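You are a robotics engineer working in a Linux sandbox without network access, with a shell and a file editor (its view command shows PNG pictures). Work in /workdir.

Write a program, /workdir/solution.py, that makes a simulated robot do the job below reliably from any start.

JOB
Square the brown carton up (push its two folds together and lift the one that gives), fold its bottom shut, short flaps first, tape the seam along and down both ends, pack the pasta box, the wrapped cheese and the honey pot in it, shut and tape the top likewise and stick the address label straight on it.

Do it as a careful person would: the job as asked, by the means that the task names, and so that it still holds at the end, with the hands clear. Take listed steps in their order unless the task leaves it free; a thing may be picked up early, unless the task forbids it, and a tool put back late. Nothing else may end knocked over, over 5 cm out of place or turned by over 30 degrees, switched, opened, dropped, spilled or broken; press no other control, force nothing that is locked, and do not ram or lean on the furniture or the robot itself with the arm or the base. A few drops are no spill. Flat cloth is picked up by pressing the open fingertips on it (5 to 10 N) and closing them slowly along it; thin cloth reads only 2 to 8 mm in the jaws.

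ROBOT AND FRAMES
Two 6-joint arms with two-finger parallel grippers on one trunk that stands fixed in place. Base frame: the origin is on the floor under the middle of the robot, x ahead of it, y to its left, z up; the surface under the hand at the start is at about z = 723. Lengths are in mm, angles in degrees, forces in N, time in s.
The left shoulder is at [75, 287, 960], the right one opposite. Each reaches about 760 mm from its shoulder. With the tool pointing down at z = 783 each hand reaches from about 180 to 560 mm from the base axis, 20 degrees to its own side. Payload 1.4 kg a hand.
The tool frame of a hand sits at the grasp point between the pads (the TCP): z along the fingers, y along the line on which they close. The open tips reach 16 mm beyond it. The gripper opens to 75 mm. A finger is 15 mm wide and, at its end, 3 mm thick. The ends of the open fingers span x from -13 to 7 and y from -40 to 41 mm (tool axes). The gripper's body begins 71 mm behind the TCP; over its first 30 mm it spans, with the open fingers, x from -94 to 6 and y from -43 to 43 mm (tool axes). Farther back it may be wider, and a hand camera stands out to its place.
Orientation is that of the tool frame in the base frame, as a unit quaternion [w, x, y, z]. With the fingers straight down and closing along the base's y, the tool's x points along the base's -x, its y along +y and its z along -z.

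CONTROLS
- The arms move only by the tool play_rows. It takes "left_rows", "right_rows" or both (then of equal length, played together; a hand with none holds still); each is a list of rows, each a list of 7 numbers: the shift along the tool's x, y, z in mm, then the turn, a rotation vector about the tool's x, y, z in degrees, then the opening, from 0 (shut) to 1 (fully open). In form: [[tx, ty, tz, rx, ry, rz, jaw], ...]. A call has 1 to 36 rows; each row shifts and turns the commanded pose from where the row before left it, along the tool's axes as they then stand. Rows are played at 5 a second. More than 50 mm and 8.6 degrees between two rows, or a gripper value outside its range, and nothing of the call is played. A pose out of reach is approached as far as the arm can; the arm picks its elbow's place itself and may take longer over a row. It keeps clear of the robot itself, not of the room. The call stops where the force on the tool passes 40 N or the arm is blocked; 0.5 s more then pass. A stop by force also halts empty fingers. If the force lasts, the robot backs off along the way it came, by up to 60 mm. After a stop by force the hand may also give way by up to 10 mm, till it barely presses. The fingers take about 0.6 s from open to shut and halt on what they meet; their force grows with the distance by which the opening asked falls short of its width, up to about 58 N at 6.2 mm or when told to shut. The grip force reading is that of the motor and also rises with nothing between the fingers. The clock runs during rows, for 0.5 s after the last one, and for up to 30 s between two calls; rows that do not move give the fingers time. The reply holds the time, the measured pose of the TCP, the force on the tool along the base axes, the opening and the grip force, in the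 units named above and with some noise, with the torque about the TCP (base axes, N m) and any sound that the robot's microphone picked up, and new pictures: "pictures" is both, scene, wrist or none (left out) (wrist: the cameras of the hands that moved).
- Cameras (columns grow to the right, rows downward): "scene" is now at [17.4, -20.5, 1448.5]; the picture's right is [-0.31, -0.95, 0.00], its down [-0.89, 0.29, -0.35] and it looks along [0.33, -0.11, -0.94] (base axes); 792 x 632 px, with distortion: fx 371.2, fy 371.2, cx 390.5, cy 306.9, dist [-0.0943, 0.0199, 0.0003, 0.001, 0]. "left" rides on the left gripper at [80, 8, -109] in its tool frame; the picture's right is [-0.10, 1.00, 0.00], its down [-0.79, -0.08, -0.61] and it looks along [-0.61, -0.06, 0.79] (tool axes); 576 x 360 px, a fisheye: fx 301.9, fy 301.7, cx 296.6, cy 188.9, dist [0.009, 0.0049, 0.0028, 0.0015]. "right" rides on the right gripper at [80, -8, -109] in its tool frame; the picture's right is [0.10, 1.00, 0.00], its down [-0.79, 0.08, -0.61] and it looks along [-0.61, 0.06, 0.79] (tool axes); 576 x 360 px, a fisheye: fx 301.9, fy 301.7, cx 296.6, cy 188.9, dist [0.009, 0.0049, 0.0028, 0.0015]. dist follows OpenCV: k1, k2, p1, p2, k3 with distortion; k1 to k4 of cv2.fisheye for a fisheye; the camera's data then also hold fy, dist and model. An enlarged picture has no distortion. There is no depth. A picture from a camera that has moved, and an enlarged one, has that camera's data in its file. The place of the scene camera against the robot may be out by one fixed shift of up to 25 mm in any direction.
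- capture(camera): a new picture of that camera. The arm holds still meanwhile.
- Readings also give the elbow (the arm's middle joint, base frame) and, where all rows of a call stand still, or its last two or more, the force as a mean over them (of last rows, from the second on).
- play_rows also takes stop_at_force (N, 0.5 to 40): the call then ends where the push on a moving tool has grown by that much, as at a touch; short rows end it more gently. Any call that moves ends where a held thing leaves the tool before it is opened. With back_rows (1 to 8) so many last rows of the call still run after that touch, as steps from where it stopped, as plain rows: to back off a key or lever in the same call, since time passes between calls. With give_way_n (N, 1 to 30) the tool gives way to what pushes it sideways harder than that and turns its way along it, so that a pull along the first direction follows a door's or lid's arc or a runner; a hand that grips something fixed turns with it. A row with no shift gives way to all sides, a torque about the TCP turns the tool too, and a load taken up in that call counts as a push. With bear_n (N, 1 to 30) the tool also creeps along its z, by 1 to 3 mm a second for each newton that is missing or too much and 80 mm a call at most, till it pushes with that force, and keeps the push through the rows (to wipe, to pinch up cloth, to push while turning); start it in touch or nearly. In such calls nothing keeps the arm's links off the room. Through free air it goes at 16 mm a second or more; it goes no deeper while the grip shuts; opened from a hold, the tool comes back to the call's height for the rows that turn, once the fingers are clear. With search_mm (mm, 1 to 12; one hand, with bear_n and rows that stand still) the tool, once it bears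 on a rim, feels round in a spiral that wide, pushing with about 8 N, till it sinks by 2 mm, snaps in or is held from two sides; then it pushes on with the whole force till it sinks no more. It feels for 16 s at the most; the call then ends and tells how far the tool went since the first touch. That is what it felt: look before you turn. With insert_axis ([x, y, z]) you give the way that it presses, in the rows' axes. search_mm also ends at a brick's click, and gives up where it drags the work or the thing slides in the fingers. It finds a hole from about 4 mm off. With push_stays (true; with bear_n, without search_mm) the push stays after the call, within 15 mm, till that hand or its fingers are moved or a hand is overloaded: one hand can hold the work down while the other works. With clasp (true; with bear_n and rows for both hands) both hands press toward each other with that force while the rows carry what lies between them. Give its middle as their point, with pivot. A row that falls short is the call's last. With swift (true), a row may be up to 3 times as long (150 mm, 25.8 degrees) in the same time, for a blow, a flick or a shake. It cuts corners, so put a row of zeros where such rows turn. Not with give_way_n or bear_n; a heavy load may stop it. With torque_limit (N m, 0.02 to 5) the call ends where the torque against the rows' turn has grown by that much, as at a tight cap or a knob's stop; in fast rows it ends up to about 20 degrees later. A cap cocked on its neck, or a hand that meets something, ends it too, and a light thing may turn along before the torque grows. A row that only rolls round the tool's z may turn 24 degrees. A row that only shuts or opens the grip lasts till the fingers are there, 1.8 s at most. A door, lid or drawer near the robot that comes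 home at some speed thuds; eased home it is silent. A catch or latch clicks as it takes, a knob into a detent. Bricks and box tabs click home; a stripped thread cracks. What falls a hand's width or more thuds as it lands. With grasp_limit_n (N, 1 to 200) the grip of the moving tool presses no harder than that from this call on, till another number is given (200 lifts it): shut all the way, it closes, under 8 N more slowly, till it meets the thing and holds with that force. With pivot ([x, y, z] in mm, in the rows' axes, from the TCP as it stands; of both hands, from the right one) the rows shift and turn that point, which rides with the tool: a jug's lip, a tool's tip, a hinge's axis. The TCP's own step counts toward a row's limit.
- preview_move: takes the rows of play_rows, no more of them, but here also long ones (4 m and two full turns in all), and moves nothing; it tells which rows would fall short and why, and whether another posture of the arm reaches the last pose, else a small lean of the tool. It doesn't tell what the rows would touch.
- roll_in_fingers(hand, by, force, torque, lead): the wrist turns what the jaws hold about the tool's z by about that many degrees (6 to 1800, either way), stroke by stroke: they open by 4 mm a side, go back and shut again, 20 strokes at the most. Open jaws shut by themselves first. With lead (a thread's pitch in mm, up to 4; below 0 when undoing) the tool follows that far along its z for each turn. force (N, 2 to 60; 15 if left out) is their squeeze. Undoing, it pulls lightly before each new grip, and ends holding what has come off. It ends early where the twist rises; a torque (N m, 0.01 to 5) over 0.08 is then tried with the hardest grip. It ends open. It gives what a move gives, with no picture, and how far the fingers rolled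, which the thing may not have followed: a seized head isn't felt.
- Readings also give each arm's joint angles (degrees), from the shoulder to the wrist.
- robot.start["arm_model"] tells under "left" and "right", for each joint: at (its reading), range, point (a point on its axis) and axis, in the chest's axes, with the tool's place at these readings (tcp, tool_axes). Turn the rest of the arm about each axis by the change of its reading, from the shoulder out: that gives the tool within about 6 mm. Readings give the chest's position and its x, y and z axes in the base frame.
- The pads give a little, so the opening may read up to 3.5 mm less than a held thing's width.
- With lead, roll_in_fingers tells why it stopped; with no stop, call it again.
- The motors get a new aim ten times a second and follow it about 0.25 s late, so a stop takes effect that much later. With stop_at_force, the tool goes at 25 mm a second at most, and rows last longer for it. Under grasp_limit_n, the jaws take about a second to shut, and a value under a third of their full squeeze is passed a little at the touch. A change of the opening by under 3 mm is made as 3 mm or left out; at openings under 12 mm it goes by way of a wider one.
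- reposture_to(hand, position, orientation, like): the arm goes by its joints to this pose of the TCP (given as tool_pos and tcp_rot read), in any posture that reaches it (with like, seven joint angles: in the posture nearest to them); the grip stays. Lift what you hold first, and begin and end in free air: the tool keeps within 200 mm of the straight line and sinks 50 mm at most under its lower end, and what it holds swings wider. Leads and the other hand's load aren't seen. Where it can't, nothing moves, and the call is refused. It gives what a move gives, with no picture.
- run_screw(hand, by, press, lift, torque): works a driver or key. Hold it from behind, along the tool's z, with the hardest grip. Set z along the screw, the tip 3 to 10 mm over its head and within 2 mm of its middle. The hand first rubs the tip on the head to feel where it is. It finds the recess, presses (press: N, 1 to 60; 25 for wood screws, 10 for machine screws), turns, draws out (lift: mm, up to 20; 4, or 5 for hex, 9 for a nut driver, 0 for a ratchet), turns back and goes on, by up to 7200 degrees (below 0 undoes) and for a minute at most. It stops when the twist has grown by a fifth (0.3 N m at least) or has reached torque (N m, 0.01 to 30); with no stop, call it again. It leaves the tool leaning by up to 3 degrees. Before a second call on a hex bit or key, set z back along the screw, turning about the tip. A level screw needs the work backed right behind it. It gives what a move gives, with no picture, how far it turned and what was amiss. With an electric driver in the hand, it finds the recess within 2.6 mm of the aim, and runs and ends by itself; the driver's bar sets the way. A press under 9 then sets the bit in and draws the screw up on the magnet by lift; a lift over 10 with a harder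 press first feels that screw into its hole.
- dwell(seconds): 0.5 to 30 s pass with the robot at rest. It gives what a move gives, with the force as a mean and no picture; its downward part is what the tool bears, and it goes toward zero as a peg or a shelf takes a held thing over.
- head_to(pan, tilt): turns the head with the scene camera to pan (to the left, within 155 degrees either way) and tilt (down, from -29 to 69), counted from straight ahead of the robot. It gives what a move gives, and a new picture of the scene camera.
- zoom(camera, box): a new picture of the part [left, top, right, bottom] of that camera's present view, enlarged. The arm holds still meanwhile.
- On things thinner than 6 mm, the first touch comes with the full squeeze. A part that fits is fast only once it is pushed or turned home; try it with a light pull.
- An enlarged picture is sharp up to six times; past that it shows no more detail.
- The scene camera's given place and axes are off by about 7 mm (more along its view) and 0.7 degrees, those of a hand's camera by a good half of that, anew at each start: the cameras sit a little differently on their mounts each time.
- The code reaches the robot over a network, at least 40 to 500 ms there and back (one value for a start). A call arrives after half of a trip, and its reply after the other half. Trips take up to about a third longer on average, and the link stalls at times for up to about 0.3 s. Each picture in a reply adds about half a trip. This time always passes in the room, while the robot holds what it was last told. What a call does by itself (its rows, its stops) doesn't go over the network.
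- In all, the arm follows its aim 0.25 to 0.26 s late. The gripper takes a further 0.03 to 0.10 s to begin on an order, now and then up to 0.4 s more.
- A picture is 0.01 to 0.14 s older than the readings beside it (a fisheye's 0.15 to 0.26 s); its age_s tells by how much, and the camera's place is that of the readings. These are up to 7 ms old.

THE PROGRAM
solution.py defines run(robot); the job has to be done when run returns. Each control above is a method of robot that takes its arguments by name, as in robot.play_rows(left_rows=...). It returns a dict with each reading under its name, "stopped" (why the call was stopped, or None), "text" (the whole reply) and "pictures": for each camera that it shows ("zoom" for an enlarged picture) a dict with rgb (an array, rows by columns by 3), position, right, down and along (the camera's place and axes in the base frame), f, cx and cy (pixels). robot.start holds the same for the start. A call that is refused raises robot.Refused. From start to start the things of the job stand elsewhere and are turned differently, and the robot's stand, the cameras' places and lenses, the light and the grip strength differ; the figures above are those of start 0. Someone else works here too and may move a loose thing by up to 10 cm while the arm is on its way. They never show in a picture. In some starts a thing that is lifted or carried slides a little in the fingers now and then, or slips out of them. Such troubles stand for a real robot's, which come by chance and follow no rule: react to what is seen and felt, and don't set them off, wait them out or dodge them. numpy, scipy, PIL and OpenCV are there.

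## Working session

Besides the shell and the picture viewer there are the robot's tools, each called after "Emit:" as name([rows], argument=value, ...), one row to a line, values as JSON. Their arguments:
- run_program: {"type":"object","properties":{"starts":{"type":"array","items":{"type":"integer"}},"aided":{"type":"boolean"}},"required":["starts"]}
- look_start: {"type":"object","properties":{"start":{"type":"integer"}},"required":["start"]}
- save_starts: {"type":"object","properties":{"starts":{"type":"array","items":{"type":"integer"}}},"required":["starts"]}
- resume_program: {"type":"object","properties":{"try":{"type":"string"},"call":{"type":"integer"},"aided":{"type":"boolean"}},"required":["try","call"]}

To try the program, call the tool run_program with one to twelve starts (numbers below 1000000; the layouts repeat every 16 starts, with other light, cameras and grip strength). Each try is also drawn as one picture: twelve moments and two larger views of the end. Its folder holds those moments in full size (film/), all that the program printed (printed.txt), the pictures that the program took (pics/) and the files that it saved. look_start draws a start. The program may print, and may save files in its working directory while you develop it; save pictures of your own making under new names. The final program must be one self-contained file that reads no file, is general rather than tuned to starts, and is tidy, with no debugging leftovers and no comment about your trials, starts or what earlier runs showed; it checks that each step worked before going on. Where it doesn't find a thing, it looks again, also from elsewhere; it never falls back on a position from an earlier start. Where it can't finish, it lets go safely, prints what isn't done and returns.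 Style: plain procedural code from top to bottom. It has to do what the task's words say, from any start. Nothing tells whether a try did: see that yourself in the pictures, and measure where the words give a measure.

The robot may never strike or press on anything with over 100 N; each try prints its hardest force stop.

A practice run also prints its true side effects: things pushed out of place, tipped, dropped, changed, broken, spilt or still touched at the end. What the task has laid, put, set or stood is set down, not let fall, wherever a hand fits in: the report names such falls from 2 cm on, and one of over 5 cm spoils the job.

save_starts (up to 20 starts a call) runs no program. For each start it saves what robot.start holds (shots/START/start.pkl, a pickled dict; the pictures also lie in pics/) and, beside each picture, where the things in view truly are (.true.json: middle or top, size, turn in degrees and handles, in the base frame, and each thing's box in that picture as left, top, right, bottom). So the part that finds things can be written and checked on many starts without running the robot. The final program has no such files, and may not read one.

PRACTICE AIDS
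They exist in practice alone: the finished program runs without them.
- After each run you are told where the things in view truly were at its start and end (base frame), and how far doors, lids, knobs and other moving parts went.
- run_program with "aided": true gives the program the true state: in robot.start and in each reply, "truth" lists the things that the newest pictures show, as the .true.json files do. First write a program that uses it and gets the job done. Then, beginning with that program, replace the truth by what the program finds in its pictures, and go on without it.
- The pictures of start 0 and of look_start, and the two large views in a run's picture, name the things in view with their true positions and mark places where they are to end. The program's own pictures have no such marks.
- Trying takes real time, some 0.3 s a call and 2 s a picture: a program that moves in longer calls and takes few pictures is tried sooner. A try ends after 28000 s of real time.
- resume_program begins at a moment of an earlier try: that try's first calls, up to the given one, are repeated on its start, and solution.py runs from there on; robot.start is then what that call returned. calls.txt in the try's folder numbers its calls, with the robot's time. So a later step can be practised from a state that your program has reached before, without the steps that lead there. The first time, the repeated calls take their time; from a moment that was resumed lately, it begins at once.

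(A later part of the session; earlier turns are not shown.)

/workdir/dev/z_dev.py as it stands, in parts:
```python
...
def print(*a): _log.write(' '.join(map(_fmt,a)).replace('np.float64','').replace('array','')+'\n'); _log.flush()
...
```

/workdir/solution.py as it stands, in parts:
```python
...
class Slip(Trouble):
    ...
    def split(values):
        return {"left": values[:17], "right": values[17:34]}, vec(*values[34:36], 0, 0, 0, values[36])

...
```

View /workdir/runs/149_start231/film.png

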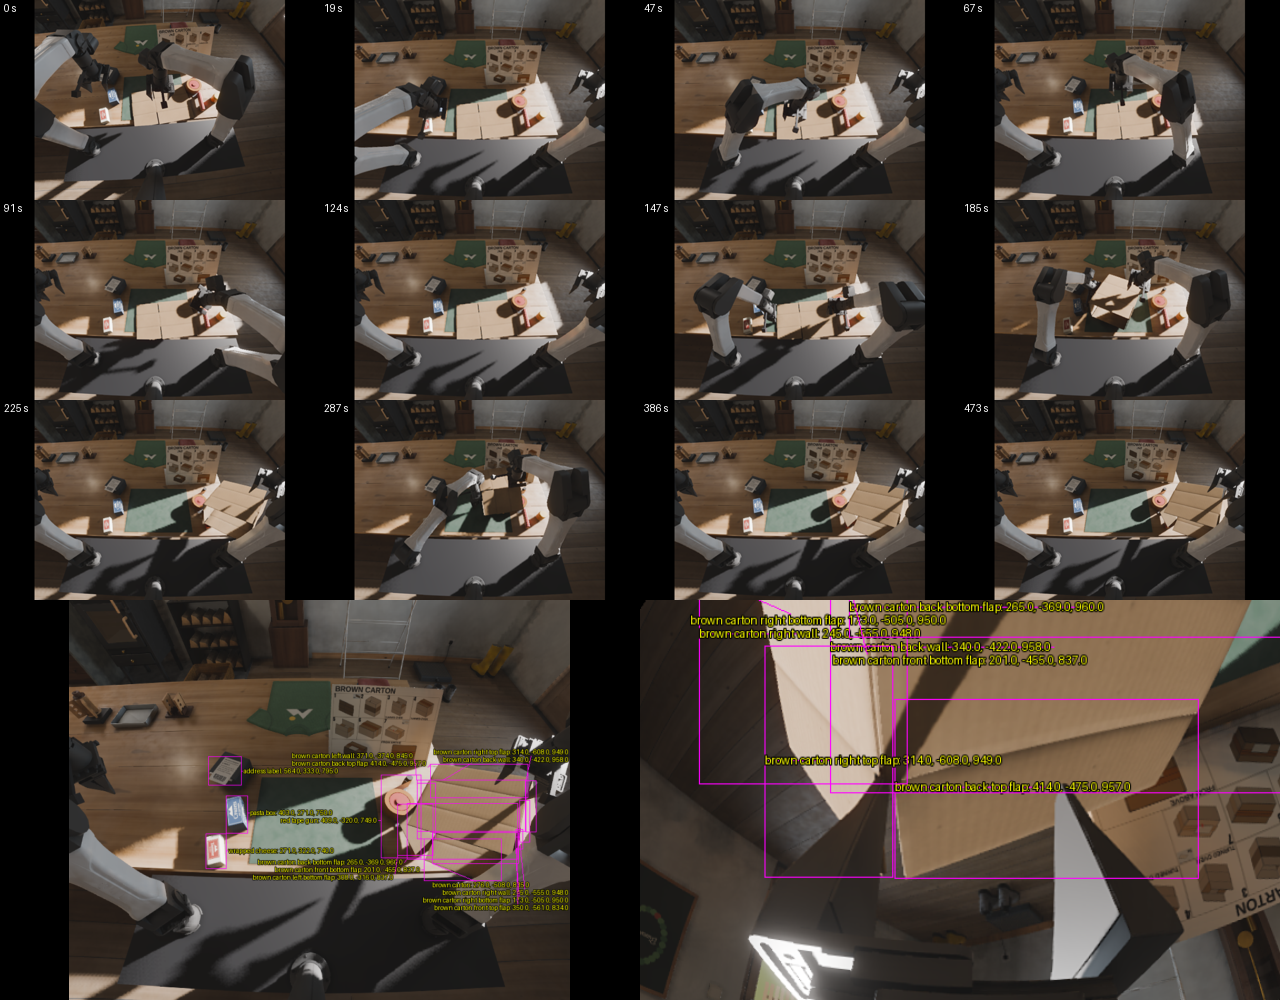

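View /workdir/pics/m.png

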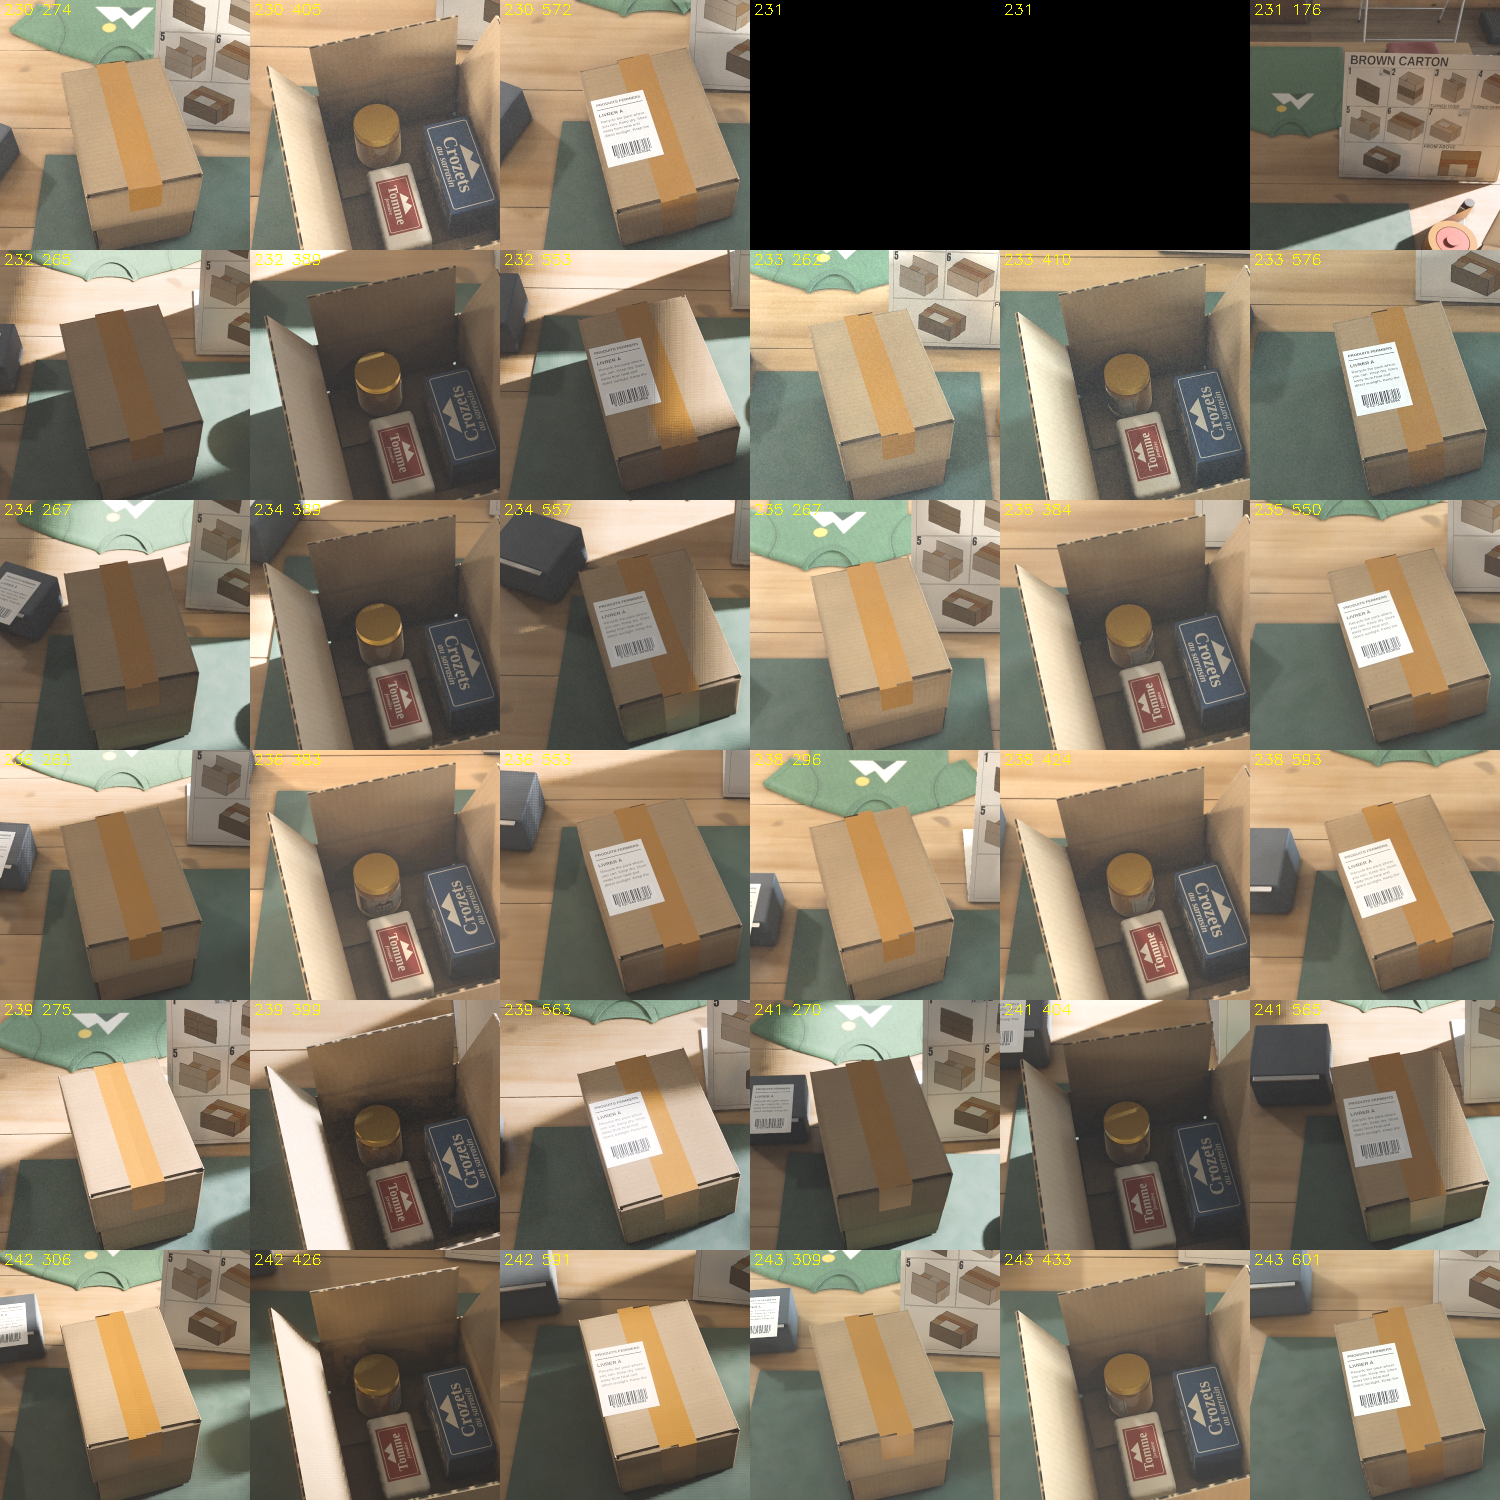

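```bash
cd /workdir; cat dev/ends.py; for s in 230 232 233 234 235 236 238 239 241 242 243; do echo "== $s: $(cat runs/149_start$s/printed.txt | tr '\n' '|')"; done; sed -n 1430,1580p solution.py
```

```text
"ends.py RUN : bottom tape / packed / end close-ups of every start of an unaided run -> pics/m.png (m2.png)"
import glob,json,sys,cv2,numpy as np
rows=[]
for d in sorted(glob.glob(f'/workdir/runs/{sys.argv[1]}_start*')):
    Z=[(f[:-5]+'.png',json.load(open(f))['f']) for f in sorted(glob.glob(d+'/pics/*zoom.json'))]
    ratio=[(Z[i][0],Z[i][1]/Z[i-1][1],Z[i-1][1]) for i in range(1,len(Z))]
    tape=[p for p,r,b in ratio if 1.44<r<1.53 and 760<b<950]; ins=[p for p,r,b in ratio if 2.0<r<2.35 and 740<b<860 and p<(tape[-1] if tape else 'z')]
    pick=[tape[0] if tape else None, ins[-1] if ins else None, Z[-1][0]]
    ims=[]
    for p in pick:
        im=cv2.imread(p) if p else np.zeros((632,632,3),np.uint8); h,w=im.shape[:2]; s=min(h,w); im=im[(h-s)//2:(h+s)//2,(w-s)//2:(w+s)//2]
        im=cv2.resize(im,(250,250),interpolation=cv2.INTER_AREA); im=(255*np.clip(im/max(np.percentile(im,99),1),0,1)**0.7).astype(np.uint8)
        cv2.putText(im,d.split('start')[1]+' '+(p.split('/')[-1][:3] if p else ''),(3,14),0,0.5,(0,255,255)); ims.append(im)
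    rows.append(np.hstack(ims))
rows+=[rows[0]*0]*(len(rows)%2)
cv2.imwrite('/workdir/pics/m.png',np.vstack([np.hstack(rows[i:i+2]) for i in range(0,len(rows),2)]))
== 230: The carton is packed, taped and labelled.|
== 232: The carton is packed, taped and labelled.|
== 233: The carton is packed, taped and labelled.|
== 234: The carton is packed, taped and labelled.|
== 235: The carton is packed, taped and labelled.|
== 236: The carton is packed, taped and labelled.|
== 238: The carton is packed, taped and labelled.|
== 239: The carton is packed, taped and labelled.|
== 241: The carton is packed, taped and labelled.|
== 242: The carton is packed, taped and labelled.|
== 243: The carton is packed, taped and labelled.|
    move({"left": [anchor_way(hold, newtons)], "right": [hook_way(hold, angle, newtons)]}, mm=mm, rest=0.4)
    return norm(where("left", ANCHOR) - where("right", HOOK))


def leave_folds(hold):
    """Takes the fingers off the folds. The left ones are stood upright first, or their tips may stay wedged between the layers."""
    holds = [{**hold, "left": vec(pitch, -10, spin)} for spin in (0, 25) for pitch in (10, 0)] + [hold]
    upright = choose(holds, lambda one: ease("left", [anchor_way(one, up=up) for up in (0, 30)], surroundings()), 3)[0]
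    move({"left": [anchor_way(hold)], "right": [hook_way(hold, 2, out=8, up=15)]}, mm=12)
    move({"left": [anchor_way(upright)]}, deg=4, rest=0.4)
    move({"left": [anchor_way(upright, out=3, up=30), anchor_way(hold, out=3, up=45)],
          "right": [hook_way(hold, 2, out=8, up=up) for up in (40, 50)]}, mm=12)


def crack_open(hold):
    """Pushes the folds together and lifts the right one; tells whether the carton "opens", "holds" or the finger "slips"."""
    move({"left": [anchor_way(hold, out=3, up=7)]}, mm=10, rest=0.6)
    settle("left")
    move({"left": [anchor_way(hold, out=2)] * 2, "right": [hook_way(hold, 2, out=8, up=up) for up in (10, 0)]}, mm=12, rest=0.6)
    settle("right", within=0.8)
    span, outcome = squeeze_folds(hold, 2, 7, 5), "slips"
    if span > 389 and span - squeeze_folds(hold, 2, 29) < 22:
        squeeze_folds(hold, 10, 29, 5)
        closer = span - squeeze_folds(hold, 27, 12)
        if 6 < closer < 28:
            return "opens"
        outcome = "holds" if -5 < closer <= 6 else "slips"
        squeeze_folds(hold, 8, 5)
    leave_folds(hold)
    return outcome


def raise_fold(hold, angle):
    """Lifts the right fold on from an angle till the carton is nearly square; gives the hold."""
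    steps = [(now, np.interp(now, (27, 80), (12, 9))) for now in np.linspace(angle, 80, 7)]
    WORLD["carton"] = lying_tube(hold, 60)
    move({"left": [anchor_way(hold, newtons) for _, newtons in steps],
          "right": [hook_way(raised(hold, now), now, newtons) for now, newtons in steps]}, mm=10, rest=0.4)
    return raised(hold, 80)


def open_flat():
    """Opens the flat carton between the hands; gives their hold.

    It opens best when pushed at its upper layer, so the right finger goes as high as it can without slipping over.
    Each new go takes the folds at another place.
    """
    first, up = 2 * WORLD["openings"], -1.0
    WORLD.update(carton=None, openings=WORLD["openings"] + 1)
    for attempt in range(12):
        hold = {**reach_folds(first + attempt // 3), "up": up}
        outcome = crack_open(hold)
        if outcome == "opens":
            return raise_fold(hold, 32)
        up = wrapped(up + (1.1 if outcome == "holds" else -1.5) + 2, 9) - 2
    raise Trouble("the carton does not open")


def tube_station():
    """Where the carton has room to be leant over and stood up."""
    def room(hold):
        creases = list(itertools.product(range(4), (-1, 1)))
        points = np.vstack([carton_edges(lying_tube(hold, angle), creases)[0] for angle in (80, 136)])
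        return gap_to_solids(np.column_stack([points, np.zeros(len(points))]), surroundings())
    return choose([hold_at(vec(x, y, MAT_Z), CARRYING["yaw"]) for y in range(0, -101, -10) for x in (465, 450)], room, 12)[0]


def carry_tube(hold):
    """Slides the carton, squeezed between the hands, to its station, sideways first; gives the hold as the fingers find it there."""
    station = {**tube_station(), "up": hold["up"], "deep": hold["deep"]}
    steps = [{key: hold[key] + (station[key] - hold[key]) * t for key in hold} for t in np.linspace(0, 1, 5)]
    for step, t in zip(steps, (0, 0.4, 0.8, 1, 1)):
        step["base"][1] = hold["base"][1] + (station["base"][1] - hold["base"][1]) * t
    move({"left": [anchor_way(step, 9, up=10) for step in steps],
          "right": [hook_way(step, 80, 9) for step in steps]}, mm=9, deg=3, rest=0.6)
    anchor, hook = where("left", ANCHOR), where("right", HOOK)
    yaw = heading(anchor - hook) - 90
    return {**station, "yaw": yaw, "base": vec(*anchor[:2], MAT_Z) - turn(Z * yaw) @ Y * 124}


def lean_tube(hold, angle):
    """Leans the carton's walls past upright for a while, so that they spring back to square."""
    left = turn(Z * hold["yaw"]) @ Y

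    def pressed(now):
        return {**hook_way(hold, now), "push": 12 * (left * cos(now) - Z * sin(now)) + 5 * (left * sin(now) + Z * cos(now))}

    move({"left": [anchor_way(hold, out=12, up=14)], "right": [pressed(82)]}, mm=8)
    move({"left": [aim("left", -110 * aim("left")["axes"][:, 2])]})
    WORLD["carton"] = lying_tube(hold, 85)
    park("left")
    move({"right": [pressed(now) for now in np.linspace(82, angle, 7)]}, mm=10)
    wait(14)
    move({"right": [hook_way(hold, now, up=5) for now in np.linspace(angle, 85, 7)]}, mm=12)
    move({"right": [aim("right", 60 * Z)]})
    return look_at_carton(lying_tube(hold, 90), shear=8, flaps=3, or_else=[lying_tube(hold, now) for now in (50, 62, 74)])


def take_tube(tube):
    """Takes the open carton between the hands again."""
    hold, angle = hold_at(base_of(tube), yaw_of(tube), deep=15), 90 + tube["shear"]
    travel("left", anchor_way(hold, out=14, up=45), rest=0)
    travel("right", hook_way(hold, angle, out=14, up=50))
    move({"left": [anchor_way(hold, out=14, up=10), anchor_way(hold, 9, up=10)],
          "right": [hook_way(hold, angle, out=14, up=3), hook_way(hold, min(angle, 80), 9)]}, mm=9)
    return hold


def reopen(angle):
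    """Opens the carton again when it has sunk back to an angle; gives the hold."""
    hold = {**fold_hold(WORLD["flat"])[0], "up": -9}
    travel("left", anchor_way(hold, out=12, up=45), rest=0)
    travel("right", hook_way(hold, angle, out=14, up=60))
    move({"left": [anchor_way(hold, out=12, up=5), anchor_way(hold, out=6)],
          "right": [hook_way(hold, angle, out=14, up=up) for up in (10, 0)]}, mm=9)
    if squeeze_folds(hold, angle, 12) < norm(anchor_way(hold)["place"] - hook_way(hold, angle)["place"]) - 24:
        raise Trouble("a finger has slipped over its fold")
    return raise_fold({**hold, "up": -5}, angle + 4)


def take_and_open():
    """Takes the carton between the hands and opens it, however flat it lies; gives the hold."""
    tube = WORLD["carton"]
    if tube and tube["shear"] > -25:
        return take_tube(tube)
    if tube:
        axes = turn(Z * yaw_of(tube))
        WORLD["flat"] = {"place": base_of(tube) - 80 * axes[:, 1], "axes": axes, "yaw": yaw_of(tube)}
    return reopen(90 + tube["shear"]) if tube and tube["shear"] > -83 else open_flat()


def square_up():
    angle = 132
    for _ in range(4):
        shear = lean_tube(carry_tube(take_and_open()), angle)["shear"]
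        if shear > -4:
            return
        angle = min(angle - 1.2 * shear, 152)
    if shear < -8:
        raise Trouble("the carton does not stay square")


# ---------------------------------------------------------------- turning the carton

PINCH = vec(3, 0, 16)


def flap_grip(hand, carton, flap, offset, slant):
    """A pinch on a flap, in the carton's own frame. The fingers come slanting from the hand's side, their roots clear of its edge."""
    middle, own, half = boards(carton)[flap]
    out, along, _ = own.T
```

```bash
cd /workdir; ls runs/149_start231 runs/149_start231/film; ls runs/149_start231/pics | grep png | tail -30 | tr '\n' ' '; python3 - <<'E'
import cv2,glob,numpy as np
fs=sorted(glob.glob('/workdir/runs/149_start231/film/*.png'))
ims=[cv2.imread(f) for f in fs]
print([(f.split('/')[-1],i.shape) for f,i in zip(fs,ims)])
z=sorted(glob.glob('/workdir/runs/149_start231/pics/*zoom.png'))[-17:]
out=[]
for f in z:
    im=cv2.resize(cv2.imread(f),(330,264)); cv2.putText(im,f.split('/')[-1][:3],(3,14),0,0.5,(0,255,255)); out.append(im)
out=out[:16]
cv2.imwrite('/workdir/pics/m231.png',np.vstack([np.hstack(out[i:i+4]) for i in range(0,16,4)]))
E
grep -n "def hook_way" -A16 solution.py; grep -n "def look_at_carton" -A32 solution.py; grep -n "^HOOK\|^ANCHOR\|^CARRYING" solution.py; grep -n "def hold_at" -A8 solution.py
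```

```text
runs/149_start231:
calls.txt
film
film.png
pics
printed.txt
solution.py

runs/149_start231/film:
00_0s.png
01_19s.png
02_47s.png
03_67s.png
04_91s.png
05_124s.png
06_147s.png
07_185s.png
08_225s.png
09_287s.png
10_386s.png
11_473s.png
072_zoom.png 073_zoom.png 074_zoom.png 075_zoom.png 077_zoom.png 078_zoom.png 079_zoom.png 080_zoom.png 081_zoom.png 085_zoom.png 097_zoom.png 101_zoom.png 126_zoom.png 127_zoom.png 129_zoom.png 132_zoom.png 133_zoom.png 135_zoom.png 156_zoom.png 157_zoom.png 158_zoom.png 162_zoom.png 163_zoom.png 164_zoom.png 168_zoom.png 169_zoom.png 170_zoom.png 174_zoom.png 175_zoom.png 176_zoom.png [('00_0s.png', (400, 640, 3)), ('01_19s.png', (400, 640, 3)), ('02_47s.png', (400, 640, 3)), ('03_67s.png', (400, 640, 3)), ('04_91s.png', (400, 640, 3)), ('05_124s.png', (400, 640, 3)), ('06_147s.png', (400, 640, 3)), ('07_185s.png', (400, 640, 3)), ('08_225s.png', (400, 640, 3)), ('09_287s.png', (400, 640, 3)), ('10_386s.png', (400, 640, 3)), ('11_473s.png', (400, 640, 3))]
1365:def hook_way(hold, angle, squeeze=0, out=0, up=0):
1366-    """The open right fingers astride the right fold, squeezing it toward the left one."""
1367-    left = turn(Z * hold["yaw"]) @ Y
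1368-    tip = hold["base"] - 122 * left + 3.4 * Z + (160 - hold["deep"]) * (Z * sin(angle) - left * cos(angle))
1369-    return way(tip - left * out + Z * (up + hold["up"]), pointing("right", *hold["right"], hold["yaw"]), JAW_SPAN, HOOK,
1370-               squeeze * unit(hold["base"] + 122 * left - tip))
1371-
1372-
1373-def flat_hold(flat, offset, **stances):
1374-    return hold_at(flat["place"] + flat["axes"] @ vec(offset, 80, 0), flat["yaw"], **stances)
1375-
1376-
1377-def raised(hold, angle):
1378-    """The right hand pitches ahead as it goes up."""
1379-    return {**hold, "right": hold["right"] + X * angle / 10}
1380-
1381-
1284:def look_at_carton(guess=None, shear=2, flaps=5, or_else=(), anyhow=False):
1285-    """Parks the hands and finds the carton; shear and flaps tell how far the guess may be off in these.
1286-
1287-    It may also be as in one of the guesses `or_else`, and with `anyhow` it may have tumbled into any pose.
1288-    """
1289-    def best(picture, guesses, reach, swing):
1290-        found = [locate_carton(picture, one, reach, swing, shear, flaps) for one in guesses]
1291-        return max(({**carton, "share": credit(picture, carton)} for carton in found), key=lambda carton: carton["share"])
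1292-
1293-    guess = WORLD["carton"] = guess or WORLD["carton"]
1294-    park()
1295-    picture = scene_picture(guess["middle"], 290)
1296-    near, far = best(picture, [guess], 30, 10), best(picture, [guess, *or_else, *sheared(guess)], 120, 25)
1297-    carton = far if far["share"] > near["share"] + 0.04 * (norm(near["middle"] - guess["middle"]) < 25) else near
1298-    if carton["share"] < 0.5:
1299-        poses = all_poses(guess) if anyhow else [moved(guess, guess["middle"], turn(Z * yaw)) for yaw in (0, -45, 45)]
1300-        rough = best(scene_picture(guess["middle"], 480), poses, 240, 25)
1301-        picture = scene_picture(rough["middle"], 290)
1302-        far = best(picture, [rough], 10, 5)
1303-        carton = far if far["share"] > carton["share"] + 0.08 else carton
1304-    if carton["share"] < 0.38:
1305-        raise Trouble("the carton is not as it should be")
1306-    WORLD["carton"] = carton
1307-    return carton
1308-
1309-
1310-def look_at_top():
1311-    """Finds the carton with its flaps folded; they may lie shut or stand ajar."""
1312-    return look_at_carton({**WORLD["carton"], "upper": SHUT}, flaps=0, or_else=[{**WORLD["carton"], "upper": AJAR}])
1313-
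1314-
1315-def track_carton(guess):
1316-    """Finds the carton close to a guess with the hands where they are; if they hide it, the guess stands."""
1334:ANCHOR, HOOK = vec(7, 3, 16), vec(7, -JAW_SPAN / 2, 16)
1339:CARRYING = {"yaw": -10, "left": vec(15, 22, 0), "right": vec(15, 15, 0)}
1342:def hold_at(base, yaw, **more):
1343-    """How the lying carton is held: the middle of the wall that it lies on, its heading, the hands' stances,
1344-    and how far the right finger is above its usual height and down the wall from the fold."""
1345-    return {**CARRYING, "base": base, "yaw": yaw, "up": 0, "deep": 0, **more}
1346-
1347-
1348-def lying_tube(hold, angle):
1349-    """The carton on its side, opened by an angle."""
1350-    axes = turn(Z * hold["yaw"]) @ ON_SIDE
```

View /workdir/pics/m231.png

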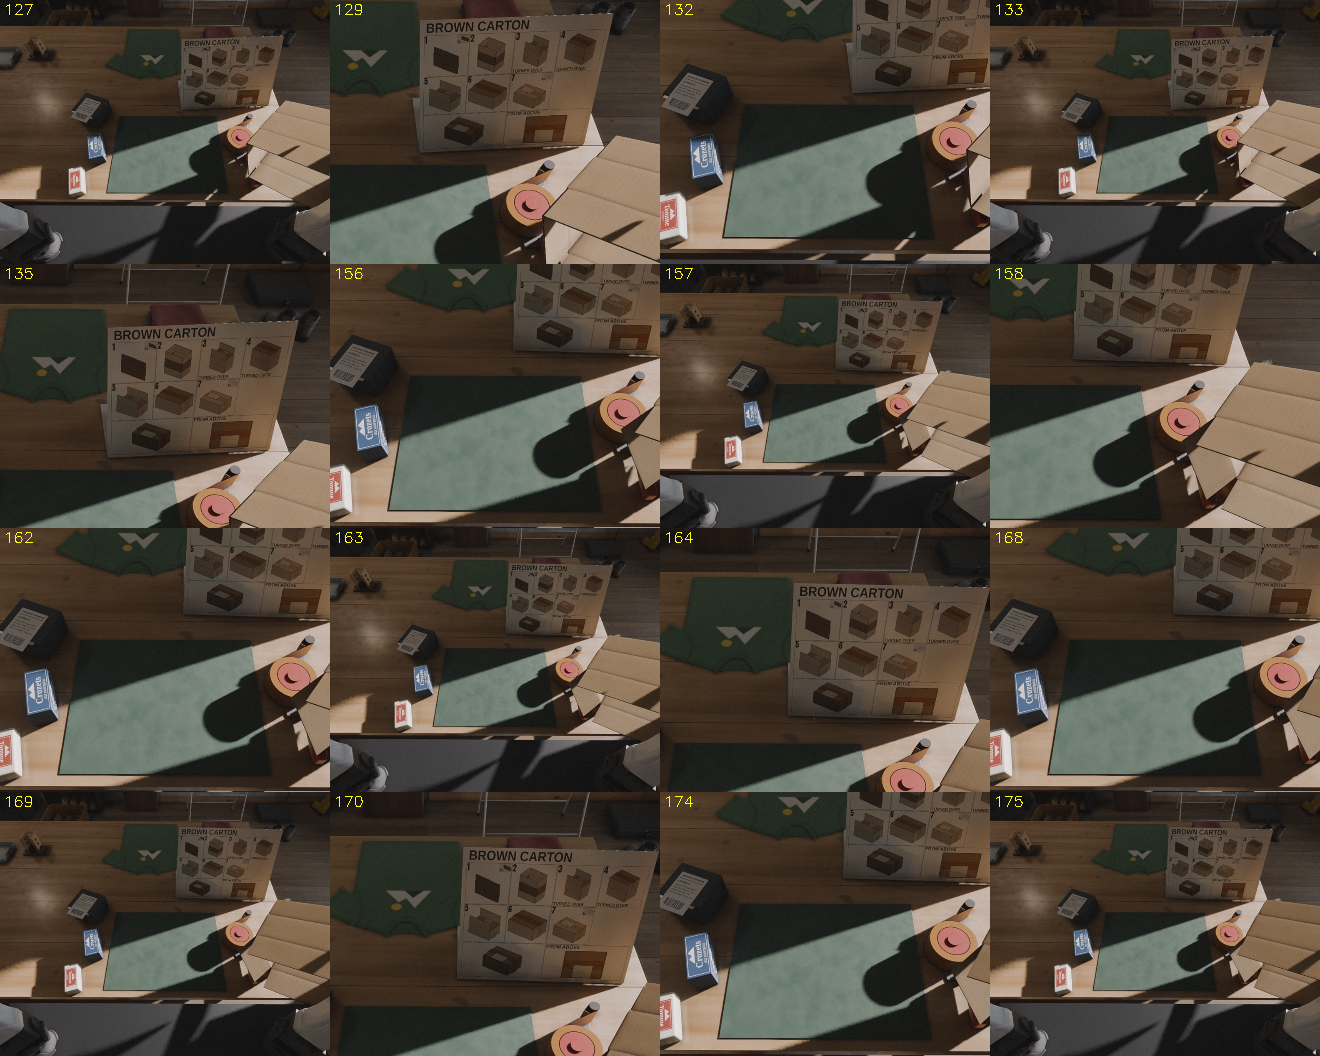

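```bash
cd /workdir; cmp solution.py runs/149_start243/solution.py && echo "same file as tested"; grep -n "^import\|^from" solution.py; grep -n "print(" solution.py; grep -nic "truth\|imwrite\|pickle\|#D" solution.py
```

```text
same file as tested
6:import contextlib
7:import itertools
8:import re
10:import cv2
11:import numpy as np
12:from scipy.optimize import least_squares
13:from scipy.spatial.transform import Rotation
2669:                print(f"The label is on, but askew by {askew:.0f} degrees.")
2703:                print(f"Trouble while letting go: {trouble}.")
2728:            print(f"Trouble while {what}: {trouble}.")
2746:    print(f"Not done: {', '.join(WORLD['undone'])}." if WORLD["undone"] else "The carton is packed, taped and labelled.")
0
```

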